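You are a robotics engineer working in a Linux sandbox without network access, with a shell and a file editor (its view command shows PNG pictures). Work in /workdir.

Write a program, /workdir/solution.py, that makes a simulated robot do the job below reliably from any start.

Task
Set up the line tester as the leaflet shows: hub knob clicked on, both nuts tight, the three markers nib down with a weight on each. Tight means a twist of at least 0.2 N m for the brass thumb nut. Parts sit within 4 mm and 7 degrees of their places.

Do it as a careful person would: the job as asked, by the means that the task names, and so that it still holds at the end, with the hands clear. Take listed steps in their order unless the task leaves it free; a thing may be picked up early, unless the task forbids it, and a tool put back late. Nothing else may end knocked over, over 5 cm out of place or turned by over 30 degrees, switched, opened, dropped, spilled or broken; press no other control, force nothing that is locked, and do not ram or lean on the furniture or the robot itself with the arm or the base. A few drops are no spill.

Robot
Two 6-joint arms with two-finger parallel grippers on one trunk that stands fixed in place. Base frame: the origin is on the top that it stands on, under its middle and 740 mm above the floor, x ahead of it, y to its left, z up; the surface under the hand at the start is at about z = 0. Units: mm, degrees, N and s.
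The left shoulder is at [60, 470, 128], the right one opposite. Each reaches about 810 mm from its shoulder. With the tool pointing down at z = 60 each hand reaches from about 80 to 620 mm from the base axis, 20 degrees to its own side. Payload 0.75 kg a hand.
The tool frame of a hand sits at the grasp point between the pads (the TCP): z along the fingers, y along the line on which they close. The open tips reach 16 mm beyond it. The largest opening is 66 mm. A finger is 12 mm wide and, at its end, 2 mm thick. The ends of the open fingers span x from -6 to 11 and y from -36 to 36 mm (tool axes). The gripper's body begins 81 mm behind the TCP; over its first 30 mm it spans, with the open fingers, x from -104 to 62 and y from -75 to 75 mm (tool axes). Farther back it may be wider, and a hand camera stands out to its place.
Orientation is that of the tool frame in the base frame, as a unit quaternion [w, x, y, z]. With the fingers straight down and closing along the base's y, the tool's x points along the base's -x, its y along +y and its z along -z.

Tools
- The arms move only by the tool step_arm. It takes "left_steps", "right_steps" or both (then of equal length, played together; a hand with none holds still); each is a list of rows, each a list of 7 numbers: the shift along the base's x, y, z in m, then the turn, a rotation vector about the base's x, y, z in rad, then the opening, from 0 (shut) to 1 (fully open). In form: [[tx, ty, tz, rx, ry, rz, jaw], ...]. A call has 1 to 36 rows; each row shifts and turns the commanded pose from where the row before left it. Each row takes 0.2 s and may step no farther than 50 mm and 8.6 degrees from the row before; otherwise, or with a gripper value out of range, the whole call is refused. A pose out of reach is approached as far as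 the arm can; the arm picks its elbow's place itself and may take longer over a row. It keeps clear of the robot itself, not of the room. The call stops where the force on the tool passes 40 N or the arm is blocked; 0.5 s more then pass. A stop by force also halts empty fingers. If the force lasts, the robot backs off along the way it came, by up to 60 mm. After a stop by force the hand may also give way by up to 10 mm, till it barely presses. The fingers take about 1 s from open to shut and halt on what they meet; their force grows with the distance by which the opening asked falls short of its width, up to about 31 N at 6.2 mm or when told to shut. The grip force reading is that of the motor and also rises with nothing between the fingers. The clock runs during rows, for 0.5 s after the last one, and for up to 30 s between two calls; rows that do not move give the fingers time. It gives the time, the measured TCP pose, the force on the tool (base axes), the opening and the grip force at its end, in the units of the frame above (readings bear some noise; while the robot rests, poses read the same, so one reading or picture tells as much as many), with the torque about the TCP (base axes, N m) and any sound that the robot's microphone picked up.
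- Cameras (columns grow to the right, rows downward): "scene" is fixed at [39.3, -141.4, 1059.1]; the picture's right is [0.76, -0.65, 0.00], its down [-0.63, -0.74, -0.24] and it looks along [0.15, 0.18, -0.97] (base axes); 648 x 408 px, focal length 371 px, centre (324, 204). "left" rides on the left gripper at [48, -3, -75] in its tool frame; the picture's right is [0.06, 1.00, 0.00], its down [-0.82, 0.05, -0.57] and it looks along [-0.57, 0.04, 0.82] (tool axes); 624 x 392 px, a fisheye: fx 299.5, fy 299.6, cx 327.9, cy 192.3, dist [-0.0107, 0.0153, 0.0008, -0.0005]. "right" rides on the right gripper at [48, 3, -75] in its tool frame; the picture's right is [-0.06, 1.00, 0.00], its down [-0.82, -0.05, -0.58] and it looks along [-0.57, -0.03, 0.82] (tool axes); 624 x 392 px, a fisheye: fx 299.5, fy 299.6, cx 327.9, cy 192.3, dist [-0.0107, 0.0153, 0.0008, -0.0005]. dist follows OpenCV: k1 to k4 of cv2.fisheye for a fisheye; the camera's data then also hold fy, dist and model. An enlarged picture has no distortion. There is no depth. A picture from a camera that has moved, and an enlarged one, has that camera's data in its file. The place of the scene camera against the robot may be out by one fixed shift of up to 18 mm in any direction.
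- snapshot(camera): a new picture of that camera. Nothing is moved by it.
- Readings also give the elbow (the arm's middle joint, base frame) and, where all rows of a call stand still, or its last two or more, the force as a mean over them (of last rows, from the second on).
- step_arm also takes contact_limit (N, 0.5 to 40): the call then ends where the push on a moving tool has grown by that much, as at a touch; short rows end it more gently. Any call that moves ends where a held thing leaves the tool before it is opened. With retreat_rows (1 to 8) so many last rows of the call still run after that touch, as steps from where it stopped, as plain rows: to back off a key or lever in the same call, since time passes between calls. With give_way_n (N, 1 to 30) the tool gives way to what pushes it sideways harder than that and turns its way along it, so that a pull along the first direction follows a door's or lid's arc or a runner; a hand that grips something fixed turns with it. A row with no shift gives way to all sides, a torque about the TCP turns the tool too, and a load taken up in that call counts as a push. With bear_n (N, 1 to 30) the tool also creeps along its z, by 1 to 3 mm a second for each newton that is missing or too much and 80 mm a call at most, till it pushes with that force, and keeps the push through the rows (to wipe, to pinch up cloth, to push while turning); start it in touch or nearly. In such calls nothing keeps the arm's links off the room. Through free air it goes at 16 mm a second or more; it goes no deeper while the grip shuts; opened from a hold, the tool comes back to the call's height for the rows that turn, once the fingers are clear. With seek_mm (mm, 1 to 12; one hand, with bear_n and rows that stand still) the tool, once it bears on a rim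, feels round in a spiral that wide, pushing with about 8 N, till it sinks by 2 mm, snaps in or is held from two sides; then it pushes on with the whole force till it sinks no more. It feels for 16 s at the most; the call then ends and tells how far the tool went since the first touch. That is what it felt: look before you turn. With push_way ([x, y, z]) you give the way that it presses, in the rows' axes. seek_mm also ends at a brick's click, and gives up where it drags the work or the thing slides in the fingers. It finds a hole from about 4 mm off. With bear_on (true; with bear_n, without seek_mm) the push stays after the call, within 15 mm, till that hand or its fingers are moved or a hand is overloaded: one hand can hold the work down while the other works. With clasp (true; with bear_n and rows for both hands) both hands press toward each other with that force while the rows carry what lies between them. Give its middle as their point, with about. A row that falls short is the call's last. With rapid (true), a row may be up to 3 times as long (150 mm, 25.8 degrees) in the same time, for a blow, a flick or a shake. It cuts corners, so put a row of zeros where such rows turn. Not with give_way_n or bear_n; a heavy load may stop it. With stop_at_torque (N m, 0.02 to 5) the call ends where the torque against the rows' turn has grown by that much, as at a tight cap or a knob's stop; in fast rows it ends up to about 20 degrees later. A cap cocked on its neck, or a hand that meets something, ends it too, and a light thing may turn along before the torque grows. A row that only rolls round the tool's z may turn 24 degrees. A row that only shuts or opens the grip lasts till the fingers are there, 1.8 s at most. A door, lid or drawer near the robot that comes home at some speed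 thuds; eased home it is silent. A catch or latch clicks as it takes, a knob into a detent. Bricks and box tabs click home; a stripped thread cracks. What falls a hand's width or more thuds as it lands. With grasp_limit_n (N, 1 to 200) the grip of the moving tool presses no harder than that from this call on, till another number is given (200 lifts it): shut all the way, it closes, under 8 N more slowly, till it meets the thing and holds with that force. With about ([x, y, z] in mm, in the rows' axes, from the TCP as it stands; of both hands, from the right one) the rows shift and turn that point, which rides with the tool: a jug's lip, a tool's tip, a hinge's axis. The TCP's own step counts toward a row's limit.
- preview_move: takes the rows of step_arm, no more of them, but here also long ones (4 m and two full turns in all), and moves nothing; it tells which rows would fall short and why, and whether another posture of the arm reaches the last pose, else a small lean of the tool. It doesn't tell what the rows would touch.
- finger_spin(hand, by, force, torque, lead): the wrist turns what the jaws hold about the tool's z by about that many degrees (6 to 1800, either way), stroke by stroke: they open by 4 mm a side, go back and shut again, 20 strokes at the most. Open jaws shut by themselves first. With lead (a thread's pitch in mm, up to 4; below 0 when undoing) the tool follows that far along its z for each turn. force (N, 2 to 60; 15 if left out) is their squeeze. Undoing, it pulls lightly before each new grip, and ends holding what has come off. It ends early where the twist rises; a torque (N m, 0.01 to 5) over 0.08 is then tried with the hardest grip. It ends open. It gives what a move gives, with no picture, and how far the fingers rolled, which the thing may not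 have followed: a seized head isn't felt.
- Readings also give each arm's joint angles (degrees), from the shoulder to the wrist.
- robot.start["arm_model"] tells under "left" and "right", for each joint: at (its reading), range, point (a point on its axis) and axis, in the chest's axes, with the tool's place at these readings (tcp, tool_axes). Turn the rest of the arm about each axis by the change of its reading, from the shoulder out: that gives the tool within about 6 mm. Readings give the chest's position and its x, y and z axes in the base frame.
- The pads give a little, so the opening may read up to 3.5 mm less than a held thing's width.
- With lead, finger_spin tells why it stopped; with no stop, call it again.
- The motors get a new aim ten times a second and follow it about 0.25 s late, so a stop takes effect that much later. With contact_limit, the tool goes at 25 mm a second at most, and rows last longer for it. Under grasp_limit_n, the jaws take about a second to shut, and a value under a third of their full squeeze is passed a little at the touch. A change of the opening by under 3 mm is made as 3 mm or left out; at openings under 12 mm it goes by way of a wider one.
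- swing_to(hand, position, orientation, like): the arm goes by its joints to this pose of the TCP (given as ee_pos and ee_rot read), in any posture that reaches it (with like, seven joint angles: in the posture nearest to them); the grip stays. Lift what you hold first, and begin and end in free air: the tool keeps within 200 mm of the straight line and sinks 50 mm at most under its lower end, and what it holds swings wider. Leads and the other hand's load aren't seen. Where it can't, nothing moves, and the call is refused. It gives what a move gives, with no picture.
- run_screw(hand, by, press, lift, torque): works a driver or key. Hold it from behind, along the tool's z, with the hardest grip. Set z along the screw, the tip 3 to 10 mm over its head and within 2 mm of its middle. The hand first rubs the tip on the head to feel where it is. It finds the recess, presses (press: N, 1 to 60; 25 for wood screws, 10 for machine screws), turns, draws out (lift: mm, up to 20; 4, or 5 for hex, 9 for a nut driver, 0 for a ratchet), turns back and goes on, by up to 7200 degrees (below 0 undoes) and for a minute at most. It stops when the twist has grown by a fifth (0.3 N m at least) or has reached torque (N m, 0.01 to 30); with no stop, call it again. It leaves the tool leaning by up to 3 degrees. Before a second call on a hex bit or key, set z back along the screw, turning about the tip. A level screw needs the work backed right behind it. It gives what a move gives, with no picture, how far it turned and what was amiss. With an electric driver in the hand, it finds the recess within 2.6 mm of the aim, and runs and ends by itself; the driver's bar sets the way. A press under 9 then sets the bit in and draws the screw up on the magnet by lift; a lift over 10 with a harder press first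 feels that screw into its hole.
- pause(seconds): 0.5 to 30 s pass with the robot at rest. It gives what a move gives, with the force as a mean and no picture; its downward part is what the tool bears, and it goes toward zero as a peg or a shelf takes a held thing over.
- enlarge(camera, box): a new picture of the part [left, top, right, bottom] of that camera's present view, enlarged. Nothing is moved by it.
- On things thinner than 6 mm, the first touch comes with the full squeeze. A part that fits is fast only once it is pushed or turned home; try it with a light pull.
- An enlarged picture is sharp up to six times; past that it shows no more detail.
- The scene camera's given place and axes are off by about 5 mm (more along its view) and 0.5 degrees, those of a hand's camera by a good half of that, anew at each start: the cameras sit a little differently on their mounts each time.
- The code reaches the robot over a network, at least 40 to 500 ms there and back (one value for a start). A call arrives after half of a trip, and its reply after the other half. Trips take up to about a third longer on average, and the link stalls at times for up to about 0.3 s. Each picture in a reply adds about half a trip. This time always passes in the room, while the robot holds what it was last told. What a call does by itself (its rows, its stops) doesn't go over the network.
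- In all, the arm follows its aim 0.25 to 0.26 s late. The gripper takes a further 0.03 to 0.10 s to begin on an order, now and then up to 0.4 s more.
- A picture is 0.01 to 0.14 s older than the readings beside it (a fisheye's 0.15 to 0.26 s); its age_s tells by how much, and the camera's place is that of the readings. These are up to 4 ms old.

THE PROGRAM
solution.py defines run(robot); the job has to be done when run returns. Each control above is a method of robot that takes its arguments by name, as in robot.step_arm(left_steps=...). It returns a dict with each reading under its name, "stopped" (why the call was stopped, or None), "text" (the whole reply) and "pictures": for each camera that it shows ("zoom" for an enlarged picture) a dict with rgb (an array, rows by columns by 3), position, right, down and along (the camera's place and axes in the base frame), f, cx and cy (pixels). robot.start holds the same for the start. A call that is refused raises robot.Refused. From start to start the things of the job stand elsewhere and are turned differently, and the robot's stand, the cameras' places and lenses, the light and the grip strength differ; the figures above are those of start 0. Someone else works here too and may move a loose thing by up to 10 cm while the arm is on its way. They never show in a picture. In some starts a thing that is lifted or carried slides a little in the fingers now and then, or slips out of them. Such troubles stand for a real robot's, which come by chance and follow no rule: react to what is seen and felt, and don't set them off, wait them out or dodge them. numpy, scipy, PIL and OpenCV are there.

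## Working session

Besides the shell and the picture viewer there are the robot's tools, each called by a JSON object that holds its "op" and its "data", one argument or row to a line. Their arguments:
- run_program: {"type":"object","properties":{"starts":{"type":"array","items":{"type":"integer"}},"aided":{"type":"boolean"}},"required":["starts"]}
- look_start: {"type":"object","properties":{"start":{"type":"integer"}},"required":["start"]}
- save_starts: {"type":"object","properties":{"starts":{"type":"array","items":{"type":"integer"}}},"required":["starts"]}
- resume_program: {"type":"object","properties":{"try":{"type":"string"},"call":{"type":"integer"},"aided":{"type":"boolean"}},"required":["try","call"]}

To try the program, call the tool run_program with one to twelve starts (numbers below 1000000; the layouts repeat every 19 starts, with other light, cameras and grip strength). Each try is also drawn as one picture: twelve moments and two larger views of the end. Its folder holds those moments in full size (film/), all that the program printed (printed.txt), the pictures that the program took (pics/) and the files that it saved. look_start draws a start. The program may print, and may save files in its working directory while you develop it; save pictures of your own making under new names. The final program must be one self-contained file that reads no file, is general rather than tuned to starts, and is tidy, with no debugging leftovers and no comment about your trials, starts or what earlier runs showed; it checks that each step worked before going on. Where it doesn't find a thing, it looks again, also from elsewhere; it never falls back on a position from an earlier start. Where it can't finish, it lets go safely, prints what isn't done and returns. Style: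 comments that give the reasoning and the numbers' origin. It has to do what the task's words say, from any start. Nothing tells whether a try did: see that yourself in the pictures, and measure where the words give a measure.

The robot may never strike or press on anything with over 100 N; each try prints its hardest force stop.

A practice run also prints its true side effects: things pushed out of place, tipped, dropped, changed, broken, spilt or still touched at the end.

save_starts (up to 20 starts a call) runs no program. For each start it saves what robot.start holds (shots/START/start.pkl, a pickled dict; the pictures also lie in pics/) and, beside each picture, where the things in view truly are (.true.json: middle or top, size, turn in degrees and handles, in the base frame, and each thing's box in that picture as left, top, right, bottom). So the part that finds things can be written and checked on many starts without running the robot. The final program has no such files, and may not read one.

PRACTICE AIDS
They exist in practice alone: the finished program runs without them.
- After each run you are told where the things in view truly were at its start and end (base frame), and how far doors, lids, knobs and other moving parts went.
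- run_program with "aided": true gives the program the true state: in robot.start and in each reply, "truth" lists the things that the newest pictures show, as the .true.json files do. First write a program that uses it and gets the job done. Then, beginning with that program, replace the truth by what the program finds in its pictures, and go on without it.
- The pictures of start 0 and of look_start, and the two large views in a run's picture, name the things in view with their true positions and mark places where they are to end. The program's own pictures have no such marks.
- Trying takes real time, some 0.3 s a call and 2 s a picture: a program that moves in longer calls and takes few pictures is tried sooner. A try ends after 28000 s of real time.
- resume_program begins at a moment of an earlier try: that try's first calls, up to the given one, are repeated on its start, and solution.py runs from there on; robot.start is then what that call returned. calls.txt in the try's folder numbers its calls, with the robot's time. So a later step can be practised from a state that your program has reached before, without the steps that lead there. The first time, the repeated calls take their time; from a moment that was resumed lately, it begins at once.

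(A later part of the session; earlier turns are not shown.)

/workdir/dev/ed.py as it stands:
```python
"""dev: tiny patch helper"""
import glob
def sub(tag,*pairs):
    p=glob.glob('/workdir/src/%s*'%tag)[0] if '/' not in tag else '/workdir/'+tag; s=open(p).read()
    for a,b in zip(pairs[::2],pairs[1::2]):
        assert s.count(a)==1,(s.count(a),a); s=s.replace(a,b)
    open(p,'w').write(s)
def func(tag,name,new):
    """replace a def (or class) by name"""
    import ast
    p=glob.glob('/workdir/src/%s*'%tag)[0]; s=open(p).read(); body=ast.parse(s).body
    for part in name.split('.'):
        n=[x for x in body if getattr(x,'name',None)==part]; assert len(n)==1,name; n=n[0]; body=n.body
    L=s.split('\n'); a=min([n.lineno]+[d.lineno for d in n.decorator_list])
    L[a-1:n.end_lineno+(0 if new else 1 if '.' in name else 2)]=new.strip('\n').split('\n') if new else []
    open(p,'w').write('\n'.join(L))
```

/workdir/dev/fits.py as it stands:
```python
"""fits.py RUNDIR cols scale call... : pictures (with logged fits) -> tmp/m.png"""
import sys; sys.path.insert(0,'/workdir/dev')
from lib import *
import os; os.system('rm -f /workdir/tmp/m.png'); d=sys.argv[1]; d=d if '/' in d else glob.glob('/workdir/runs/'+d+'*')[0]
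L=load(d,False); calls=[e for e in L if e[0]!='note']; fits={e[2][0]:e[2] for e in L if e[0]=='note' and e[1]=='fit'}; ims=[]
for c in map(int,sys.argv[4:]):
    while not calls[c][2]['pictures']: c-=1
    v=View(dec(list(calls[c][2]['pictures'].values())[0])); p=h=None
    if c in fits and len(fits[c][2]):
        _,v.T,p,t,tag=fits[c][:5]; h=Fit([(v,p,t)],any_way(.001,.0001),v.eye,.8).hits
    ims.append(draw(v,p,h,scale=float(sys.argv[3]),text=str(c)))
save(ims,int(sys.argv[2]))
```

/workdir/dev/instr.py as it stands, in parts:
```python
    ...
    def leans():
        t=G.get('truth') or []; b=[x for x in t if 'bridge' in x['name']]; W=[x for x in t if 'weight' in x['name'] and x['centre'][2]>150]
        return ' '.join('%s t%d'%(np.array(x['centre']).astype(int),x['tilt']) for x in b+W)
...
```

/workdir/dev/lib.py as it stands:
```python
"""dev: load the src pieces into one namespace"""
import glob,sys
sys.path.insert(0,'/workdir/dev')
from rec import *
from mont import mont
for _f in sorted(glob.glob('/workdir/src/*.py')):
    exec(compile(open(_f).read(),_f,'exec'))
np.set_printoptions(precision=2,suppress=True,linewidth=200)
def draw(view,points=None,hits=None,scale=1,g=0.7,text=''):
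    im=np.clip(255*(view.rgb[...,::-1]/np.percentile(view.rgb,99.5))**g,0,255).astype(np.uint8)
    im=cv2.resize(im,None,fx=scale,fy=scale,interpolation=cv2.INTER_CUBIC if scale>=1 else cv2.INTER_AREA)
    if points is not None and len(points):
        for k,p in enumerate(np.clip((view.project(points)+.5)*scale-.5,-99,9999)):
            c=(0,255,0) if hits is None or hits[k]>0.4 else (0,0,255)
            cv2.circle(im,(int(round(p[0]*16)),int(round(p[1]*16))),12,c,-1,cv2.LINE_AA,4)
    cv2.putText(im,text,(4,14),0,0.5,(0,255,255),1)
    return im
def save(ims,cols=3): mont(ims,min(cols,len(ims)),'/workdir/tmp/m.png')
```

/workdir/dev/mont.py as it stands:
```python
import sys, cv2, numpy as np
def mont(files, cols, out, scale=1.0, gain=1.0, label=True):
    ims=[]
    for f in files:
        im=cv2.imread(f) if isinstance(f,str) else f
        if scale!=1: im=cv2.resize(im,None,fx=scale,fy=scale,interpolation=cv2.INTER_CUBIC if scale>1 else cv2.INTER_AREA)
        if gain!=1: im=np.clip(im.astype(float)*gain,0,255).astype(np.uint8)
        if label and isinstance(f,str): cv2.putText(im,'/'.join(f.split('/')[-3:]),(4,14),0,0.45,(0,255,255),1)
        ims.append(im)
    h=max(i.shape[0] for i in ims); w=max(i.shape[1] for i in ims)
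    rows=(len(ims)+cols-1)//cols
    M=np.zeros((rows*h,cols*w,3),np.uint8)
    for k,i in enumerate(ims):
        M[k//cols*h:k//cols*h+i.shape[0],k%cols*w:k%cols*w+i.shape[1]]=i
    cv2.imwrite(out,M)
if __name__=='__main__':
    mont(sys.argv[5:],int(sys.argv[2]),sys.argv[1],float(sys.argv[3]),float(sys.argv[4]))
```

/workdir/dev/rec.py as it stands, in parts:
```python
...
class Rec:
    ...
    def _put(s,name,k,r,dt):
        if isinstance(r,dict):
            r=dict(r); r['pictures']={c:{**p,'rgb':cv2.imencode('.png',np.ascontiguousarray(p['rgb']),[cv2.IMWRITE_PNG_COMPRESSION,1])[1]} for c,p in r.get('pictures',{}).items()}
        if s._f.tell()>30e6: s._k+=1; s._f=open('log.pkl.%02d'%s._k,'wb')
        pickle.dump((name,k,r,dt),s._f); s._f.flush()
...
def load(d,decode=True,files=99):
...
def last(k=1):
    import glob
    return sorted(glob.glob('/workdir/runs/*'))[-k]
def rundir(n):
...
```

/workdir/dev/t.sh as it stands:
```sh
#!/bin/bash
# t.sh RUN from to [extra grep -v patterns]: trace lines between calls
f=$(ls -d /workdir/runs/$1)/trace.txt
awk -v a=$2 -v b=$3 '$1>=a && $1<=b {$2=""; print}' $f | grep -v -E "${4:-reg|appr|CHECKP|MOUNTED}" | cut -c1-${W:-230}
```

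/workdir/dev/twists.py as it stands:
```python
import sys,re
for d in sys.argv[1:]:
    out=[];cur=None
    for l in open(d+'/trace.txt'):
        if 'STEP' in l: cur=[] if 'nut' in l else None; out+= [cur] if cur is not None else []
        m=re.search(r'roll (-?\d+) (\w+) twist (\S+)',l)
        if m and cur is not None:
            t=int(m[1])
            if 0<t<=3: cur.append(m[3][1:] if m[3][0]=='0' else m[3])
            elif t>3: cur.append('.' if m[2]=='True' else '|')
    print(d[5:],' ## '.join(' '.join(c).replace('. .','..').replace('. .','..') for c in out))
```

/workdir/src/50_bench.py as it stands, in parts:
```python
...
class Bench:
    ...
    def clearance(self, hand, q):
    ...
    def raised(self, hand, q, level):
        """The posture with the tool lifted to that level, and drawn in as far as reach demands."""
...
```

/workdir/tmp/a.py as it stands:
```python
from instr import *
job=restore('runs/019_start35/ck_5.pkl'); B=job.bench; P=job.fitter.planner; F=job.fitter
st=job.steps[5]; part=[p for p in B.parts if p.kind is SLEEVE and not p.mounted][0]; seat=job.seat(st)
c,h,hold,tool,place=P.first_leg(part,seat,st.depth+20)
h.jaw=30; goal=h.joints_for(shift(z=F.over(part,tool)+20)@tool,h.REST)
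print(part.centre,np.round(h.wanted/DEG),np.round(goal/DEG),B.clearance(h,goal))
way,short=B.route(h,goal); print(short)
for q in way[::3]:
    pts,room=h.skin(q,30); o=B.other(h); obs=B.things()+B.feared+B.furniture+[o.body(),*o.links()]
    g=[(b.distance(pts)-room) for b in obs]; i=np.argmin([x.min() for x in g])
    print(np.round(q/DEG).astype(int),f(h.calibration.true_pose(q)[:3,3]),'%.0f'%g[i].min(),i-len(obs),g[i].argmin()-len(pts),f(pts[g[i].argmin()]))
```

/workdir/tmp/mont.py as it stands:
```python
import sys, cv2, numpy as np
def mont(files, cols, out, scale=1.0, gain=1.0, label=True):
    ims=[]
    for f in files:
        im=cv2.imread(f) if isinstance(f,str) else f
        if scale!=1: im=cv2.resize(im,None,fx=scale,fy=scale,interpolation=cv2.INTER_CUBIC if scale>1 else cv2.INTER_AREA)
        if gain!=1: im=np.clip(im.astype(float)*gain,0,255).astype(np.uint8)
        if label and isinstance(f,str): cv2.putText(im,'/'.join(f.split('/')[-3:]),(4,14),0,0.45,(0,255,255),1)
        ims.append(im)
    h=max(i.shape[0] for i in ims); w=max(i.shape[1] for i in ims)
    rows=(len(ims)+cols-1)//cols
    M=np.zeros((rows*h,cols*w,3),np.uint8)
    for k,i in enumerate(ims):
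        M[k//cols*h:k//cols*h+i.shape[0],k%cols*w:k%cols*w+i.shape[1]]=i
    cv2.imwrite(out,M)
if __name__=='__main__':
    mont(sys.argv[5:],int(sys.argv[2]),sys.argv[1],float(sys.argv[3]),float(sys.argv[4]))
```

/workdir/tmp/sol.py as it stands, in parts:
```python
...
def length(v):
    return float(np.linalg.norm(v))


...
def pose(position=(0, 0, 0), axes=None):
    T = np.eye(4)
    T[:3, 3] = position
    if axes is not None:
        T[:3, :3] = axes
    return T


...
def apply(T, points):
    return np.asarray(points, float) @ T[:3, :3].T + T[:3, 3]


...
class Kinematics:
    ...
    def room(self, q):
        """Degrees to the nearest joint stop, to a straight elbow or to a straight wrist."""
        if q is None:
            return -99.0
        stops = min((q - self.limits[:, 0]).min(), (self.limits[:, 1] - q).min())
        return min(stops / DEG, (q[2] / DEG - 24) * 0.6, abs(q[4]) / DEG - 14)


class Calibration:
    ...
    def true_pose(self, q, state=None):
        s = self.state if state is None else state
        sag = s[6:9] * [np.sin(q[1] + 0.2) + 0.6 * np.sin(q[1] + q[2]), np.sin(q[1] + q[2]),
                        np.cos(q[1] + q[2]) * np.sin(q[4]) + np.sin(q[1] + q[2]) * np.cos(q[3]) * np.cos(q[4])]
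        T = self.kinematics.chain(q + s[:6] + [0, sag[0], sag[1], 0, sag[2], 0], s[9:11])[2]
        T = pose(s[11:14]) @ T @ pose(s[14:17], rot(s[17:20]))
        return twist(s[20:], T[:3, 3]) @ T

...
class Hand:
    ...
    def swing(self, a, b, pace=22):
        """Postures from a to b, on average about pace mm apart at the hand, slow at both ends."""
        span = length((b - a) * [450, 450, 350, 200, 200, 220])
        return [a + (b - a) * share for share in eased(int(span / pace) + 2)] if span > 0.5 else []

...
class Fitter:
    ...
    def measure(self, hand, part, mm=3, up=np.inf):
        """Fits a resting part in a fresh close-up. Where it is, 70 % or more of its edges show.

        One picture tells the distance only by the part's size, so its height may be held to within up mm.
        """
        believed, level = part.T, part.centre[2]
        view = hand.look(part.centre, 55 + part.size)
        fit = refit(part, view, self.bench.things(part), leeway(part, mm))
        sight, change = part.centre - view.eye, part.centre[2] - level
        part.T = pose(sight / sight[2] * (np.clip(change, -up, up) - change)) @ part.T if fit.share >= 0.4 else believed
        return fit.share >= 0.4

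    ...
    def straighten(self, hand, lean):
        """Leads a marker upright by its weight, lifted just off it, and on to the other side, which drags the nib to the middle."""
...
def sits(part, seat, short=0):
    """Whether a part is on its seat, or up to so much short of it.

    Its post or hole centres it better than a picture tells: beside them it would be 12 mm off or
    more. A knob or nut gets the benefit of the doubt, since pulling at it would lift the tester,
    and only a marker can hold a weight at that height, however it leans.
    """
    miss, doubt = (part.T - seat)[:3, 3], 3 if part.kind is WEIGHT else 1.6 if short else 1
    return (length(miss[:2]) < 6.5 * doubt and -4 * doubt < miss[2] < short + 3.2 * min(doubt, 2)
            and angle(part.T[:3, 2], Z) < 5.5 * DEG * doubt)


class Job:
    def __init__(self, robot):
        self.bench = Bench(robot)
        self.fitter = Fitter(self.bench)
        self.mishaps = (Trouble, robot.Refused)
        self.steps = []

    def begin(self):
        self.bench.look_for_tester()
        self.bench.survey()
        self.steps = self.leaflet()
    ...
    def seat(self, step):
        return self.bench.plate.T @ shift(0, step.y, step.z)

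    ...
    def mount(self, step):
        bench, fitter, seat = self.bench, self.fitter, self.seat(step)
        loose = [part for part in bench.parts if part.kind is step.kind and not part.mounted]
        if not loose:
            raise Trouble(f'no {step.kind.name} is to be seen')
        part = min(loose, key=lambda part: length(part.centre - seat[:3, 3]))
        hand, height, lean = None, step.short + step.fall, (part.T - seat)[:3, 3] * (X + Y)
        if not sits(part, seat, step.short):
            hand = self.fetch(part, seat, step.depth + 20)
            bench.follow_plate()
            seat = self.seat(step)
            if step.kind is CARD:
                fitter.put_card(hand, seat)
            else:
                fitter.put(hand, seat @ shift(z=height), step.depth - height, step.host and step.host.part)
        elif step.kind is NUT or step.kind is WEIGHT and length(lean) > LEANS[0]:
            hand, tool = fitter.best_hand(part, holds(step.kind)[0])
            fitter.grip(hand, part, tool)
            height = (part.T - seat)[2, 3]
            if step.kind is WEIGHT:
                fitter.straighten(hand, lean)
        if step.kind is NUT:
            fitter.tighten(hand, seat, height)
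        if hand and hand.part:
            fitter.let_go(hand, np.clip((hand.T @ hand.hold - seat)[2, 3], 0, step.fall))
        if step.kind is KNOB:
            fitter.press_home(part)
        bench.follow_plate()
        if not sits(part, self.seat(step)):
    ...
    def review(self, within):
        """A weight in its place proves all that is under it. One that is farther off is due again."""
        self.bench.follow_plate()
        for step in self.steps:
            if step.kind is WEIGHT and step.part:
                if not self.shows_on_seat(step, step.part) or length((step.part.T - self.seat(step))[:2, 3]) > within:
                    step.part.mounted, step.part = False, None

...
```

```bash
cd /workdir; cat > tmp/e.py <<'EOF'
from ed import *
func('50','Bench.route','''
    def detours(self, hand, goal):
        """Lists of postures to go through: ever higher ones, then with the arm folded up, as past the mast."""
        folded = [np.r_[q[0], (hand.REST if q[4] > 0 else hand.LEVEL)[1:]] for q in (hand.wanted, goal)]
        ways = [(level, []) for level in (0, 110, 150, 190, 230, 270, 320, 370)]
        ways += itertools.product((0, 200, 300), (folded[:1], folded[1:], folded))
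        for level, via in ways:
            yield [self.raised(hand, hand.wanted, level), *via, self.raised(hand, goal, level)]

    def route(self, hand, goal):
        """The lowest way to a posture that keeps 20 mm from everything (less near its ends), and its shortfall.

        A shortfall of 1 leaves 4 mm in the open, and uses up the palm's own 7 mm of room near the ends.
        Where all detours are tight, the best of them is bent at random till it is not.
        """
        ends = [(hand.calibration.true_pose(q)[:3, 3], self.clearance(hand, q)) for q in (hand.wanted, goal)]
        detours, least, best_via, best_way = self.detours(hand, goal), np.inf, [], None
        for k in range(120):
            via = next(detours, None) or [
                bent if hand.kinematics.room(bent := q + self.chance.normal(0, 6 * DEG, 6)) > 2 else q for q in best_via]
            stops = [hand.wanted, *via, goal]
            way = [q for a, b in zip(stops, stops[1:]) for q in hand.swing(a, b)] or [goal]
            short = 0
            for q in way:
                here = hand.calibration.true_pose(q)[:3, 3]
                wanted = min(20, *(gap - 2 + 0.1 * length(here - end) for end, gap in ends))
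                short = max(short, (wanted - self.clearance(hand, q)) / (8 + 0.4 * max(wanted, 0)))
                if short >= least:
                    break
            else:
                least, best_via, best_way = short, via, way
            if least <= 0.002 * k:
                break
        return best_way, least
''')
sub('70','''        part.T = pose(sight / sight[2] * (np.clip(change, -up, up) - change)) @ part.T if fit.share >= 0.4 else believed
        return fit.share >= 0.4''','''        found = fit.share >= (0.3 if part.kind is WEIGHT else 0.4)
        part.T = pose(sight / sight[2] * (np.clip(change, -up, up) - change)) @ part.T if found else believed
        return found''','''Where it is, 70 % or more of its edges show.''','''Where it is, 70 % of its edges show, or 45 % if it is polished.''')
sub('80','''    miss, doubt = (part.T - seat)[:3, 3], 3 if part.kind is WEIGHT else 1.6 if short else 1
''','''    doubt = 3 if part.kind is WEIGHT else 2 if part.kind in MARKERS.values() else 1.6 if short else 1
    miss = (part.T - seat)[:3, 3]
''','''lift the tester,
    and only a marker can hold a weight at that height, however it leans.''','''lift the tester.
    Only a bush can hold a marker upright, and only a marker a weight at that height.''',
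'''        hand, height, lean = None, step.short + step.fall, (part.T - seat)[:3, 3] * (X + Y)
''','''        hand, height = None, step.short + step.fall
''','''step.kind is WEIGHT and length(lean) > LEANS[0]:''','''step.kind is WEIGHT and lean(part, seat) > LEANS[0]:''',
'''fitter.straighten(hand, lean)''','''fitter.straighten(hand, (part.T - seat)[:3, 3] * (X + Y))''',
'''length((step.part.T - self.seat(step))[:2, 3]) > within''','''lean(step.part, self.seat(step)) > within''',
'''

class Job:''','''

def lean(part, seat):
    """How far a part's middle is off the axis of its seat."""
    return length(apply(inv(seat), part.centre)[:2])


class Job:''')
EOF
dev/py tmp/e.py; time dev/py tmp/a.py | awk 'NR<3 || NR>14'
```

```text
[142.63 -91.22   9.86] [ 53.  27.  74.   6.  69. 141.] [ 98.  14. 112. -33.  62. -63.] 4.82307028045129
0.014850406795068
[ 65 -10  87   6  83  10] [205.0 -123.4 313.1] 134 -6 -272 [140.1 -107.0 399.9]
[ 66 -13  89   6  84   0] [196.8 -136.7 315.1] 134 -6 -290 [133.3 -114.3 404.0]
[ 66 -14  91   6  84  -5] [193.0 -143.0 315.8] 136 -6 -290 [125.6 -125.6 402.9]
[ 66 -14  91   5  84  -7] [191.8 -143.5 314.9] 135 -6 -290 [121.5 -128.4 400.1]
[ 70 -15  92   0  83 -16] [187.2 -144.1 311.1] 133 -6 -290 [105.5 -139.9 386.8]
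[ 76 -16  94  -8  82 -30] [180.4 -144.3 307.4] 92 -6 -183 [101.5 -86.8 453.6]
[ 83 -17  96 -17  81 -48] [172.4 -142.9 307.5] 72 -6 -195 [76.3 -84.2 442.5]
[ 89 -17  98 -26  80 -64] [163.9 -139.7 312.0] 63 -6 -192 [45.2 -94.8 372.6]
[ 94 -18 100 -33  79 -77] [156.1 -135.9 318.3] 79 -6 -192 [20.5 -119.7 351.7]
[ 97 -18 100 -36  79 -84] [151.6 -133.7 322.3] 77 -6 -313 [67.1 -98.4 418.8]
[ 97 -17 101 -36  78 -83] [149.4 -126.5 310.6] 68 -6 -313 [64.5 -89.6 406.2]
[ 97  -9 104 -35  74 -78] [140.9 -100.0 251.2] 38 -6 -313 [59.1 -53.8 345.2]
[ 98   2 108 -34  68 -71] [130.5 -81.9 161.9] 16 -6 -313 [53.6 -21.9 252.3]
[ 98  11 111 -33  64 -65] [123.3 -84.9 84.7] 8 -6 -1 [21.0 -90.8 256.2]
[ 98  14 112 -33  62 -63] [120.9 -90.6 55.2] 5 -6 -1 [19.9 -87.6 227.4]
real	0m3.959s
user	0m3.936s
sys	0m0.024s
```

{"op": "run_program", "data": {
  "starts": [21,23,26,30,32,33,36,37],
  "aided": true
}}

```text
start 21: the program ran to its end; ended at 2310 s after 1038 calls; force stops 0; side effects: none; picture: runs/020_start21/film.png
truly, at the start (base frame, mm): bearing ring middle [268.0, -309.0, 13.0], turned 71.0 degrees; black turntable middle [401.0, 240.0, 24.0], turned -90.0 degrees; round test card middle [409.0, -300.0, 40.0], turned -90.0 degrees; spacer sleeve middle [371.0, -439.0, 10.0], turned -2.0 degrees; spacer sleeve middle [301.0, -228.0, 38.0], turned -77.0 degrees; yellow bridge middle [209.0, -30.0, 25.0], turned -90.0 degrees; guide bush middle [362.0, -213.0, 23.0], turned 3.0 degrees; black sample marker middle [268.0, 245.0, 82.0], turned -90.0 degrees; steel weight middle [245.0, 343.0, 20.0], turned 123.0 degrees; guide bush middle [257.0, -390.0, 23.0], turned 84.0 degrees; blue sample marker middle [268.0, 186.0, 82.0], turned -90.0 degrees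; steel weight middle [210.0, 198.0, 20.0], turned -154.0 degrees; guide bush middle [103.0, -222.0, 14.0], turned -95.0 degrees; red sample marker middle [268.0, 305.0, 82.0], turned -90.0 degrees; steel weight middle [179.0, 368.0, 12.0], turned -155.0 degrees; red hub knob middle [214.0, -375.0, 21.0], turned -90.0 degrees
truly, at the end (base frame, mm): black turntable middle [359.0, -29.0, 44.0], turned 31.0 degrees; round test card middle [359.0, -30.0, 38.0], turned 29.0 degrees; spacer sleeve middle [359.0, 85.0, 50.0], turned -164.0 degrees; spacer sleeve middle [358.0, -144.0, 50.0], turned -92.0 degrees; yellow bridge middle [359.0, -30.0, 85.0], turned -90.0 degrees; guide bush middle [359.0, 4.0, 93.0], turned -45.0 degrees; black sample marker middle [358.0, 45.0, 108.0], turned 27.0 degrees; steel weight middle [362.0, -83.0, 173.0], turned -178.0 degrees; guide bush middle [359.0, 44.0, 93.0], turned 11.0 degrees; blue sample marker middle [358.0, 3.0, 108.0], turned 15.0 degrees; steel weight middle [357.0, 2.0, 173.0], turned 86.0 degrees; guide bush middle [359.0, -85.0, 93.0], turned 2.0 degrees; red sample marker middle [360.0, -84.0, 108.0], turned -30.0 degrees; steel weight middle [358.0, 45.0, 173.0], turned -45.0 degrees; red hub knob middle [359.0, -29.0, 51.0], turned 104.0 degrees; brass thumb nut middle [358.0, -144.0, 98.0], turned -14.0 degrees
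Trouble: the bearing ring is not where it was.
Trouble: the left arm stopped: stopped in row 6 (left hand): the held thing left the tool; the commanded pose is now the measured one.
The line tester is set up.

start 23: the program ran to its end; ended at 1638 s after 718 calls; force stops 0; side effects: none; picture: runs/020_start23/film.png
truly, at the start (base frame, mm): bearing ring middle [324.0, -126.0, 13.0], turned 124.0 degrees; black turntable middle [398.0, 427.0, 24.0], turned 169.0 degrees; round test card middle [409.0, -200.0, 40.0], turned -90.0 degrees; spacer sleeve middle [292.0, 228.0, 38.0], turned -5.0 degrees; spacer sleeve middle [448.0, -91.0, 38.0], turned 150.0 degrees; yellow bridge middle [209.0, 70.0, 25.0], turned -90.0 degrees; guide bush middle [199.0, -226.0, 23.0], turned 124.0 degrees; black sample marker middle [268.0, 345.0, 82.0], turned -90.0 degrees; steel weight middle [199.0, 416.0, 20.0], turned 77.0 degrees; guide bush middle [216.0, -130.0, 23.0], turned 22.0 degrees; blue sample marker middle [268.0, 286.0, 82.0], turned -90.0 degrees; steel weight middle [204.0, 277.0, 20.0], turned 98.0 degrees; guide bush middle [300.0, -380.0, 14.0], turned 124.0 degrees; red sample marker middle [268.0, 405.0, 82.0], turned -90.0 degrees; steel weight middle [313.0, 270.0, 20.0], turned 17.0 degrees; red hub knob middle [196.0, -288.0, 21.0], turned -122.0 degrees
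truly, at the end (base frame, mm): bearing ring middle [357.0, 70.0, 25.0], turned 165.0 degrees; black turntable middle [358.0, 70.0, 44.0], turned 125.0 degrees; round test card middle [358.0, 69.0, 38.0], turned -127.0 degrees; spacer sleeve middle [358.0, 184.0, 50.0], turned 41.0 degrees; spacer sleeve middle [357.0, -44.0, 50.0], turned 149.0 degrees; yellow bridge middle [358.0, 69.0, 85.0], turned -90.0 degrees; guide bush middle [357.0, 14.0, 93.0], turned -87.0 degrees; black sample marker middle [358.0, 144.0, 108.0], turned 77.0 degrees; steel weight middle [359.0, 145.0, 173.0], turned 137.0 degrees; guide bush middle [358.0, 104.0, 93.0], turned -158.0 degrees; blue sample marker middle [358.0, 104.0, 108.0], turned 88.0 degrees; steel weight middle [356.0, 13.0, 173.0], turned -68.0 degrees; guide bush middle [358.0, 144.0, 93.0], turned 108.0 degrees; red sample marker middle [357.0, 14.0, 108.0], turned 77.0 degrees; steel weight middle [357.0, 106.0, 173.0], turned -58.0 degrees; red hub knob middle [358.0, 70.0, 51.0], turned 88.0 degrees
The line tester is set up.

start 26: the simulator could not run this start; take another

start 30: the simulator could not run this start; take another

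start 32: the program ran to its end; ended at 1757 s after 795 calls; force stops 0; side effects: none; picture: runs/020_start32/film.png
truly, at the start (base frame, mm): bearing ring middle [420.0, -399.0, 13.0], turned 133.0 degrees; black turntable middle [398.0, 265.0, 24.0], turned -173.0 degrees; round test card middle [409.0, -300.0, 40.0], turned -90.0 degrees; spacer sleeve middle [280.0, -423.0, 29.0], turned 79.0 degrees; spacer sleeve middle [291.0, -197.0, 38.0], turned 92.0 degrees; yellow bridge middle [209.0, -30.0, 25.0], turned -90.0 degrees; guide bush middle [211.0, -405.0, 23.0], turned -179.0 degrees; black sample marker middle [268.0, 245.0, 82.0], turned -90.0 degrees; steel weight middle [211.0, 305.0, 20.0], turned -90.0 degrees; guide bush middle [203.0, -202.0, 23.0], turned 61.0 degrees; blue sample marker middle [268.0, 185.0, 82.0], turned -90.0 degrees; steel weight middle [211.0, 245.0, 20.0], turned -90.0 degrees; guide bush middle [324.0, -367.0, 23.0], turned -25.0 degrees; red sample marker middle [268.0, 305.0, 82.0], turned -90.0 degrees; steel weight middle [211.0, 185.0, 20.0], turned -90.0 degrees; red hub knob middle [261.0, -338.0, 21.0], turned 21.0 degrees
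truly, at the end (base frame, mm): black turntable middle [358.0, -30.0, 44.0], turned 8.0 degrees; round test card middle [358.0, -30.0, 38.0], turned -83.0 degrees; spacer sleeve middle [357.0, -143.0, 50.0], turned 77.0 degrees; yellow bridge middle [357.0, -30.0, 85.0], turned -91.0 degrees; guide bush middle [358.0, 44.0, 93.0], turned 62.0 degrees; black sample marker middle [359.0, 44.0, 108.0], turned 75.0 degrees; steel weight middle [361.0, 45.0, 173.0], turned 150.0 degrees; guide bush middle [358.0, 5.0, 94.0], turned -104.0 degrees; blue sample marker middle [359.0, 6.0, 107.0], turned 49.0 degrees; steel weight middle [360.0, -80.0, 173.0], turned 179.0 degrees; guide bush middle [357.0, -85.0, 93.0], turned 8.0 degrees; red sample marker middle [358.0, -84.0, 108.0], turned 2.0 degrees; steel weight middle [362.0, 10.0, 173.0], turned 135.0 degrees; red hub knob middle [358.0, -30.0, 51.0], turned 36.0 degrees; brass thumb nut middle [357.0, -144.0, 98.0], turned 47.0 degrees; brass thumb nut middle [358.0, 84.0, 98.0], turned -41.0 degrees
Trouble: no way to the weight.
Trouble: no way to the weight.
Trouble: no way to the weight.
Trouble: no way to the weight.
Trouble: no way to the weight.
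Trouble: no way to the weight.
Trouble: no way to the weight.
Giving up: 7 attempts have failed.
Not done: weight, weight.

start 33: the simulator could not run this start; take another

start 36: the program ran to its end; ended at 2496 s after 976 calls; force stops 0; side effects: none; picture: runs/020_start36/film.png
truly, at the start (base frame, mm): bearing ring middle [299.0, -215.0, 13.0], turned 22.0 degrees; black turntable middle [401.0, 340.0, 24.0], turned -90.0 degrees; round test card middle [409.0, -200.0, 40.0], turned -90.0 degrees; spacer sleeve middle [235.0, -226.0, 38.0], turned 131.0 degrees; spacer sleeve middle [279.0, -162.0, 38.0], turned -90.0 degrees; yellow bridge middle [209.0, 70.0, 25.0], turned -90.0 degrees; guide bush middle [183.0, -105.0, 23.0], turned -13.0 degrees; black sample marker middle [268.0, 345.0, 82.0], turned -90.0 degrees; steel weight middle [197.0, 387.0, 20.0], turned -109.0 degrees; guide bush middle [232.0, -165.0, 23.0], turned -148.0 degrees; blue sample marker middle [268.0, 285.0, 82.0], turned -90.0 degrees; steel weight middle [233.0, 324.0, 20.0], turned 5.0 degrees; guide bush middle [200.0, -360.0, 14.0], turned 46.0 degrees; red sample marker middle [268.0, 405.0, 82.0], turned -90.0 degrees; steel weight middle [251.0, 474.0, 12.0], turned 173.0 degrees; red hub knob middle [364.0, -301.0, 21.0], turned -164.0 degrees
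truly, at the end (base frame, mm): bearing ring middle [357.0, 69.0, 25.0], turned -99.0 degrees; black turntable middle [358.0, 70.0, 44.0], turned -120.0 degrees; round test card middle [358.0, 70.0, 38.0], turned -89.0 degrees; spacer sleeve middle [358.0, 184.0, 50.0], turned 102.0 degrees; spacer sleeve middle [357.0, -44.0, 50.0], turned 135.0 degrees; yellow bridge middle [358.0, 70.0, 85.0], turned -90.0 degrees; guide bush middle [358.0, 104.0, 93.0], turned -178.0 degrees; black sample marker middle [358.0, 144.0, 108.0], turned -117.0 degrees; steel weight middle [359.0, 16.0, 173.0], turned 72.0 degrees; guide bush middle [358.0, 16.0, 93.0], turned 47.0 degrees; blue sample marker middle [358.0, 103.0, 108.0], turned 45.0 degrees; steel weight middle [357.0, 101.0, 173.0], turned -99.0 degrees; guide bush middle [358.0, 145.0, 93.0], turned 105.0 degrees; red sample marker middle [359.0, 16.0, 108.0], turned 28.0 degrees; steel weight middle [357.0, 143.0, 173.0], turned 38.0 degrees; red hub knob middle [358.0, 70.0, 51.0], turned 15.0 degrees
Trouble: the bush is not squarely in the fingers.
Trouble: the right arm stopped: out of reach.
The line tester is set up.

start 37: the simulator could not run this start; take another
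```

```bash
cd /workdir; ls -d runs/020*; ls runs/020_start26 2>/dev/null | head -3; for r in runs/020_*; do echo == $r; grep -E "TROUBLE|LEAN|STRAIGHT|REVIEW|cpu" $r/trace.txt | head -14| cut -c1-200; done; dev/py dev/twists.py runs/020_start{21,23,32,36}
```

```text
runs/020_start21
runs/020_start23
runs/020_start26
runs/020_start30
runs/020_start32
runs/020_start33
runs/020_start36
runs/020_start37
ck_0.pkl
ck_1.pkl
ck_2.pkl
== runs/020_start21
 129  306  TROUBLE the bearing ring is not where it was
 551 2249  TROUBLE the left arm stopped: stopped in row 6 (left hand): the held thing left the tool; the commanded pose is now the measured one
1015 3661    LEAN True [-1.5 -1.7 0.8] | [359 -30  85] t0 [362 -83 173] t2 [357   2 173] t1 [358  45 173] t1
1026 3690    LEAN True [2.3 1.5 1.3] | [359 -30  85] t0 [362 -83 173] t2 [357   2 173] t1 [358  45 173] t1
1037 3720    LEAN True [-1.0 0.9 0.3] | [359 -30  85] t0 [362 -83 173] t2 [357   2 173] t1 [358  45 173] t1
1037 3720  REVIEW [True, True, True]
1038 3726  cpu 326.073293719 MB 777
== runs/020_start23
 699 2995    LEAN True [-0.6 2.0 -0.1] | [358  69  85] t0 [359 145 173] t1 [356  13 173] t1 [357 106 173] t2
 708 3012    LEAN True [-1.1 -0.9 0.5] | [358  69  85] t0 [359 145 173] t1 [356  13 173] t1 [357 106 173] t2
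 717 3030    LEAN True [0.9 0.8 0.9] | [358  69  85] t0 [359 145 173] t1 [356  13 173] t1 [357 106 173] t2
 717 3030  REVIEW [True, True, True]
 718 3034  cpu 205.206566122 MB 539
== runs/020_start26
== runs/020_start30
 161  439  TROUBLE the left arm stopped: stopped in row 6 (left hand): the held thing left the tool; the commanded pose is now the measured one
== runs/020_start32
 706 3010    LEAN True [3.0 5.4 0.4] | [357 -30  85] t0 [361  45 173] t3 [360 -80 173] t3 [362  10 173] t4
 717 3036    LEAN True [1.7 3.4 -0.0] | [357 -30  85] t0 [361  45 173] t3 [360 -80 173] t3 [362  10 173] t4
 727 3060    LEAN True [2.3 0.9 1.2] | [357 -30  85] t0 [361  45 173] t3 [360 -80 173] t3 [362  10 173] t4
 727 3060  REVIEW [False, False, True]
 727 3060  TROUBLE no way to the weight
 739 3084    LEAN True [2.9 5.4 0.5] | [357 -30  85] t0 [361  45 173] t3 [360 -80 173] t3 [362  10 173] t4
 739 3084  TROUBLE no way to the weight
 750 3106    LEAN True [2.9 5.4 0.6] | [357 -30  85] t0 [361  45 173] t3 [360 -80 173] t3 [362  10 173] t4
 750 3106  TROUBLE no way to the weight
 761 3128    LEAN True [2.9 5.4 0.5] | [357 -30  85] t0 [361  45 173] t3 [360 -80 173] t3 [362  10 173] t4
 761 3128  TROUBLE no way to the weight
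 772 3150    LEAN True [2.9 5.4 0.5] | [357 -30  85] t0 [361  45 173] t3 [360 -80 173] t3 [362  10 173] t4
 772 3150  TROUBLE no way to the weight
 783 3172    LEAN True [2.9 5.4 0.5] | [357 -30  85] t0 [361  45 173] t3 [360 -80 173] t3 [362  10 173] t4
== runs/020_start33
== runs/020_start36
 558 2875  TROUBLE the bush is not squarely in the fingers
 652 3089  TROUBLE the right arm stopped: out of reach
 957 4019    LEAN True [-0.7 -2.5 1.0] | [358  70  85] t0 [359  16 173] t1 [357 101 173] t2 [357 143 173] t1
 966 4037    LEAN True [0.7 -0.4 1.4] | [358  70  85] t0 [359  16 173] t1 [357 101 173] t2 [357 143 173] t1
 975 4056    LEAN True [-0.3 -1.3 0.1] | [358  70  85] t0 [359  16 173] t1 [357 101 173] t2 [357 143 173] t1
 975 4056  REVIEW [True, True, True]
 976 4061  cpu 310.979252506 MB 709
== runs/020_start37
 317  918  TROUBLE the nut is not where it was
020_start21 ....... | .18 .17 .34 ##  ## ....... | .17 .16 .22 .24 .28 .30
020_start23 ....... | .31 ## ....... | .32
020_start32 ....... | .14 .17 .21 .28 .29 ## ....... | .16 .16 .18 .04 .11 .09 .14 .21 .22 .32
020_start36 ....... | .20 .19 .17 .15 .17 .14 .14 .09 -0.02 .06 .23 .29 | .29 .26 .24 .19 .21 .13 .15 .15 .09 .07 .17 .24 ## ....... | .03 .06 .22 .25 .23 .33
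```

```bash
cd /workdir; rm -rf runs/020_start{26,30,33,37}/log.pkl*; W=170 dev/t.sh 020_start32 638 698 "reg|CHECKP|MOUNTED|jaw"
```

```text
638  appr [-0.6 -1.5 0.7 -0.0 0.2 0.0]
639  appr [0.6 -0.8 -2.2 0.2 -0.1 0.1]
640  appr [-0.2 0.3 -0.9 -0.2 0.0 -0.0]
641  glide [-0.8 0.8 2.6 -0.3 -0.1 0.0] F [0.9 -1.4 1.5]
642  glide [-0.6 0.7 6.1 -0.3 -0.1 0.0] F [2.1 -2.0 2.3]
642  lower True [-0.6 0.6 3.1] calls 2
642  put tool tilt 20 q [ -53 28 60 -11 75 -143]
644  glide [-0.4 1.3 4.1 -0.4 -0.1 0.1] F [-8.5 10.3 -5.7]
645  measure 0.92/114 moved [0.6 0.1 -2.0] weight rig[0.9 35.4 173.7] t0.5 (err[-0.1 0.4 0.7] true t1)
646  plate 0.97/220 [-1.5 0.3 -0.4]
646  STEP 17 weight
646  leg weight cost 7.2 left alpha 40 tool tilt 40 seat
650  measure 0.72/127 moved [0.4 -3.8 2.0] weight rig[-147.7 270.9 21.3] t0.4 (err[0.3 -4.1 1.3] true t0)
651  appr [0.1 1.0 2.6 -0.0 -0.1 -0.1]
652  appr [0.0 -0.2 1.0 0.0 -0.1 -0.0]
653  glide [0.7 0.6 0.2 -0.1 -0.2 0.1] F [-1.1 -1.8 4.1]
655  glide [0.6 0.4 -0.3 0.2 0.1 0.5] F [-0.4 -0.7 -6.7]
656  hold 0.78/138 w 23.8 moved [-0.1 0.1 -1.1] [0.1 -0.9 0.1] weight rig[-148.5 270.1 56.5] t0.6 (err[0.5 -3.9 1.5] true t1)
657  plate 0.96/282 [-1.5 0.3 -0.4]
660  hold 0.79/137 w 23.8 moved [-0.0 0.0 0.0] [-0.0 0.0 -0.0] weight rig[-19.7 -39.1 206.8] t0.2 (err[-0.7 -1.1 -0.2] true t0)
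661  measure 0.65/16 moved [0.7 1.1 -0.5] red marker rig[-1.2 -53.8 107.0] t0.5 (err[0.8 0.2 -1.0] true t179)
662  appr [2.0 -1.0 -0.2 0.0 -0.3 0.2]
663  appr [0.8 -1.0 0.4 -0.1 0.1 -0.0]
664  appr [0.5 -1.2 0.2 -0.2 -0.0 0.0]
665  appr [-1.0 -0.8 -3.9 0.3 -0.1 -0.1]
666  appr [0.6 -0.0 -1.6 0.1 0.4 -0.1]
667  glide [2.8 -0.6 3.2 -0.6 -0.4 0.3] F [4.2 -10.8 7.4]
668  glide [1.8 1.6 2.6 -0.3 -0.2 0.2] F [1.4 -2.2 2.6]
668  lower True [1.9 1.5 -0.4] calls 2
668  put tool tilt 41 q [-66 29 67 20 45 149]
670  glide [1.7 2.1 -0.6 0.1 0.1 0.4] F [0.8 -1.1 -5.2]
671  measure 0.83/126 moved [0.3 1.8 0.7] weight rig[0.9 -50.4 172.9] t0.5 (err[-0.1 -0.4 -0.1] true t3)
672  plate 0.97/165 [-1.5 0.3 -0.4]
672  STEP 18 weight
672  leg weight cost 6.4 left alpha 10 tool tilt 10 seat
676  measure 0.77/133 moved [0.5 -2.0 2.3] weight rig[-147.7 332.7 21.6] t0.1 (err[0.3 -2.3 1.6] true t0)
677  appr [-0.1 0.7 0.2 0.5 0.1 -0.0]
678  glide [0.2 0.2 0.8 0.1 0.1 -0.1] F [-0.2 -1.3 3.2]
680  glide [-0.1 1.1 0.8 -0.2 0.2 0.1] F [1.3 -0.3 -7.1]
681  hold 0.73/141 w 24.2 moved [-0.0 0.1 -0.8] [-0.1 0.4 -0.0] weight rig[-149.3 332.8 57.5] t0.2 (err[-0.3 -2.2 1.5] true t0)
682  plate 0.97/282 [-1.5 0.3 -0.4]
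686  hold 0.77/140 w 24.2 moved [-0.0 0.0 -0.0] [-0.1 -0.2 -0.0] weight rig[-1.0 99.5 207.5] t0.3 (err[-0.0 0.5 -0.5] true t0)
687  measure 0.96/47 moved [0.9 -0.3 -0.0] black marker rig[-0.1 73.9 107.5] t2.1 (err[-0.1 -0.1 -0.5] true t178)
688  appr [0.9 -0.8 -1.9 0.1 -0.0 0.1]
689  appr [0.0 -1.6 -0.1 -0.1 -0.2 0.1]
690  appr [-0.1 -0.0 0.1 0.2 -0.2 -0.0]
691  glide [-0.5 0.0 -0.9 -0.1 0.1 -0.0] F [9.6 -13.5 2.6]
692  glide [-0.4 -0.2 -0.4 -0.3 0.1 -0.0] F [9.0 -13.9 2.2]
692  lower True [-0.4 -0.3 -3.4] calls 2
692  put tool tilt 10 q [ -53 27 61 -6 83 -144]
694  glide [-1.5 0.7 3.9 -0.3 -0.1 0.1] F [-8.4 11.6 -5.9]
695  measure 0.71/133 moved [3.2 1.5 0.5] weight rig[2.6 75.1 172.8] t0.2 (err[0.6 0.1 -0.2] true t3)
696  plate 0.97/232 [-1.5 0.3 -0.4]
697  plate 0.97/232 [-1.5 0.3 -0.4]
```

```bash
cd /workdir; cat > dev/tower.py <<'EOF'
"""tower.py RUN from to: true places of bushes/markers/weights/turntable when they change"""
import sys,glob; sys.path.insert(0,'/workdir/dev')
from rec import *
d=glob.glob('/workdir/runs/'+sys.argv[1])[0]
L=[e for e in load(d,False) if e[0]!='note']; last={}
for i,e in enumerate(L):
    if isinstance(e[2],dict) and e[2].get('pictures') and int(sys.argv[2])<=i<=int(sys.argv[3]):
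        s=''
        for t in e[2].get('truth') or []:
            n=t['name'].split()[-1]; c=np.array(t['centre']).astype(int)
            if n in('bush','marker','weight','turntable','card') and abs(c[0]-358)<25 and c[2]>30:
                k=(n,round((c[1]+5)/36)); v='%s t%d'%(str(c.tolist()).replace(' ',''),min(t['tilt'],180-t['tilt']))+(' r%d'%t.get('turn',0) if n in('turntable','card') else '')
                if last.get(k)!=v: s+=' %s%s;'%(n[:4],v)
                last[k]=v
        if s: print(i,s)
EOF
dev/py dev/tower.py 020_start32 620 700; dev/py dev/fits.py 020_start32 3 0.68 661 671 699 702 705 713
```

```text
621  turn[358,-29,44] t0 r0; card[358,-30,38] t0 r0; bush[358,44,93] t0; mark[358,45,108] t1; bush[358,4,93] t0; mark[358,5,108] t1; bush[357,-85,93] t0; mark[357,-84,108] t1;
634  weig[359,28,206] t1;
645  mark[359,45,108] t1; mark[358,4,108] t1; weig[360,5,173] t1;
659  weig[340,-68,207] t0;
671  turn[358,-30,44] t0 r0; mark[359,44,108] t2; bush[358,5,94] t4; mark[359,6,107] t4; weig[360,-80,173] t3; bush[357,-85,93] t1; mark[358,-84,108] t3; weig[362,10,173] t4;
685  weig[358,69,208] t0;
695  mark[359,44,108] t3; weig[361,45,173] t3;
```

View /workdir/tmp/m.png

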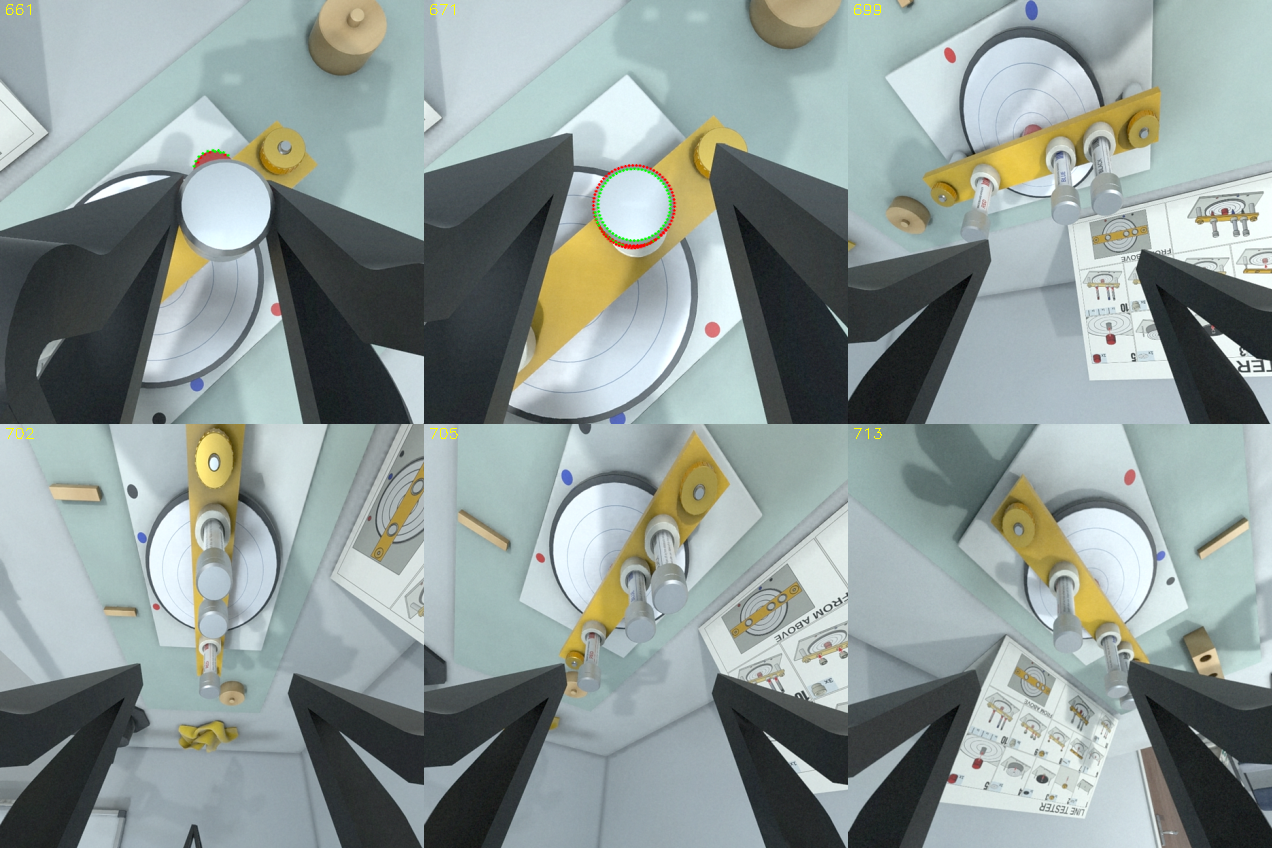

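```bash
cd /workdir; W=190 dev/t.sh 020_start36 545 562 "reg|CHECKP|MOUNTED|appr"; echo ...; W=190 dev/t.sh 020_start36 636 660 "reg|CHECKP|MOUNTED|appr"; grep -E "PARTS| leg bush" runs/020_start36/trace.txt | cut -c1-150
```

```text
545  glide [-0.6 -0.0 1.8 0.3 -0.0 0.2] F [1.8 1.6 3.5]
546  glide [-0.0 0.4 3.1 0.4 -0.2 0.2] F [1.0 1.6 4.9]
546  lower True [0.0 0.6 0.2] calls 2
546  put tool tilt 19 q [ 55 34 65 11 66 138]
547  jaw 40 40.3 0.0
548  glide [-0.3 -1.5 -4.9 -0.8 0.1 0.1] F [0.7 1.5 -5.1]
549  measure 0.89/171 moved [0.0 -0.1 -0.4] bush rig[-1.2 -54.1 93.2] t0.4 (err[-0.2 -0.1 0.2] true t0)
550  plate 0.93/249 [-1.9 -0.2 -0.1]
550  STEP 12 bush
550  leg bush cost 17.5 right alpha 140 tool tilt 40 via [-98.1 -201.9 23.5] t90
554  measure 0.64/213 moved [-0.0 -0.2 0.5] bush rig[-158.8 -429.3 14.6] t179.6 (err[0.2 0.7 0.6] true t180)
557  glide [0.6 -0.3 0.7 -0.3 -0.1 0.3] F [-0.1 1.5 3.5]
558  jaw 0 0.0 24.8
558  TROUBLE the bush is not squarely in the fingers
558  RECOVER
559  jaw 10.0 10.1 0.1
560  glide [-0.6 -1.6 0.4 0.2 0.2 0.5] F [0.0 -0.9 -6.7]
562  plate 0.95/282 [-1.9 -0.2 -0.0]
...
641  found 15
641  inspect weig [-108,403,12] t90 e27
650  found 5 weig [-108,402,12] t90 e57; weig [-108,402,12] t90 e56; weig [-107,402,12] t90 e33; weig [-107,403,12] t91 e6
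650  PARTS mark [-91,215,82] t1 e80; mark [-91,275,82] t1 e55; weig [-162,316,19] t0 e34; mark [-91,334,81] t1 e31; weig [-126,253,19] t0 e31; bush [-222,-421,14] t180 e30; weig [-108,402,12
650  STEP 12 bush
650  leg bush cost 17.6 right alpha 140 tool tilt 40 via [-98.1 -201.9 23.5] t90
652  TROUBLE the right arm stopped: out of reach
652  RECOVER
653  glide [-2.7 -2.3 -2.7 -0.4 0.6 0.0] F [-0.6 0.3 -5.9]
656  plate 0.95/282 [-2.0 -0.3 -0.1]
 100  284  PARTS brid [-150,0,26] t0 e199; turn [42,270,23] t0 e106; card [50,-270,41] t0 e96; bush [-127,-234,23] t0 e82; mark [-91,275,82] t1 e68; b
 497 2673   leg bush cost 6.8 left alpha 10 tool tilt 10 seat
 525 2757   leg bush cost 6.5 right alpha 20 tool tilt 20 seat
 550 2846   leg bush cost 17.5 right alpha 140 tool tilt 40 via [-98.1 -201.9 23.5] t90
 650 3039  PARTS mark [-91,215,82] t1 e80; mark [-91,275,82] t1 e55; weig [-162,316,19] t0 e34; mark [-91,334,81] t1 e31; weig [-126,253,19] t0 e31; b
 650 3069   leg bush cost 17.6 right alpha 140 tool tilt 40 via [-98.1 -201.9 23.5] t90
 756 3290  PARTS mark [-90,215,82] t1 e77; mark [-90,275,81] t1 e41; bush [-223,-422,14] t180 e36; weig [-126,253,19] t0 e36; weig [-162,316,19] t0 e2
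 756 3319   leg bush cost 17.7 right alpha 140 tool tilt 40 via [-98.1 -201.9 23.5] t90
 774 3389   leg bush cost 8.9 left alpha 60 tool tilt 30 seat
```

```bash
cd /workdir; dev/py - <<'EOF'
from lib import *
L=[e for e in load('runs/020_start36',False) if e[0]!='note']
for i in (651,652,757,758,759):
    r=L[i][2]; print(i,L[i][0],len(L[i][1].get('right_steps',[])),r.get('right_ee_pos'),r.get('right_joint angles'))
print(L[652][2]['text'][:1500])
EOF
W=190 dev/t.sh 020_start36 756 775 "reg|CHECKP|MOUNTED|appr|PARTS|found"
```

```text
651 step_arm 0 [336.8, -469.5, 315.8] [0.3, -17.3, 0.0, 91.4, -0.3, 100.0, -0.3]
652 step_arm 23 [159.4, -352.4, 66.5] [28.4, -2.7, 0.0, 137.4, 16.5, 82.7, 16.9]
757 step_arm 0 [333.5, -470.3, 316.1] [0.1, -18.0, 0.0, 91.9, -0.2, 100.1, -0.2]
758 step_arm 34 [143.5, -342.7, 64.2] [73.5, 0.6, 0.0, 135.1, -12.7, 84.8, -13.7]
759 enlarge 0 None None
time: 1646.0
left_ee_pos: [333.9, 468.5, 314.6]
left_ee_rot: [0.046, -0.002, 0.999, 0.0]
left_wrist_force: [-5.0, 0.2, -5.7]
left_ft_torque: [0.05, -0.22, 0.02]
left_grip_width: 65.9
left_grip_force: 0.1
left_joint angles: [0.3, -17.5, 0.0, 91.8, -0.1, 100.5, 0.4]
left_elbow: [26.9, 470.1, 432.0]
right_ee_pos: [159.4, -352.4, 66.5]
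right_ee_rot: [-0.341, -0.031, 0.939, -0.003]
right_wrist_force: [1.4, -0.6, 2.8]
right_ft_torque: [-0.09, 0.16, 0.09]
right_grip_width: 39.5
right_grip_force: 0.1
right_joint angles: [28.4, -2.7, 0.0, 137.4, 16.5, 82.7, 16.9]
right_elbow: [99.8, -448.0, 430.9]
right hand out of reach, approached as far as the arm can: row 19 (row 19: the arm would meet the robot's body; short by 7.0 mm and 1.0 degrees)
right joints allow a turn about the tool's z of: [150.0, -190.0]
chest position: [0.2, 0.1, 128.0]
chest axes: [[1.0, 0.0, 0.0], [0.0, 1.0, 0.0], [0.0, 0.0, 1.0]]
756  STEP 12 bush
756  leg bush cost 17.7 right alpha 140 tool tilt 40 via [-98.1 -201.9 23.5] t90
760  measure 0.58/218 moved [-0.5 -0.6 0.4] bush rig[-223.3 -422.1 14.5] t179.8
762  glide [-0.1 -0.3 -0.5 -0.3 -0.1 0.2] F [0.6 2.0 4.2]
763  jaw 0 28.1 32.6
764  glide [-1.0 -1.5 0.6 0.2 -0.0 0.3] F [-0.1 -0.3 -5.2]
765  hold 0.20/228 w 28.1 moved [1.2 -0.1 0.7] [0.1 2.0 0.0] bush rig[-224.0 -424.5 50.7] t178.5 (err[0.0 -1.5 0.7] true t180)
769  hold 0.74/208 w 28.1 moved [-0.5 -0.0 -0.1] [0.1 -2.0 0.0] bush rig[-110.6 -189.1 43.4] t88.0 (err[-1.6 0.9 0.4] true t88)
771  glide [0.2 0.6 3.2 0.4 0.2 -0.3] F [0.9 -2.6 9.9]
771  put tool tilt 50 q [ 39 25 111 55 68 -134]
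772  jaw 40 40.1 0.1
773  glide [-2.5 -0.8 -2.2 -0.4 0.4 0.2] F [-0.5 0.0 -6.4]
774  measure 0.66/201 moved [-7.1 -5.2 -0.2] bush rig[-115.0 -196.5 23.5] t89.9 (err[-2.0 1.5 -0.5] true t90)
774  leg bush cost 8.9 left alpha 60 tool tilt 30 seat
```

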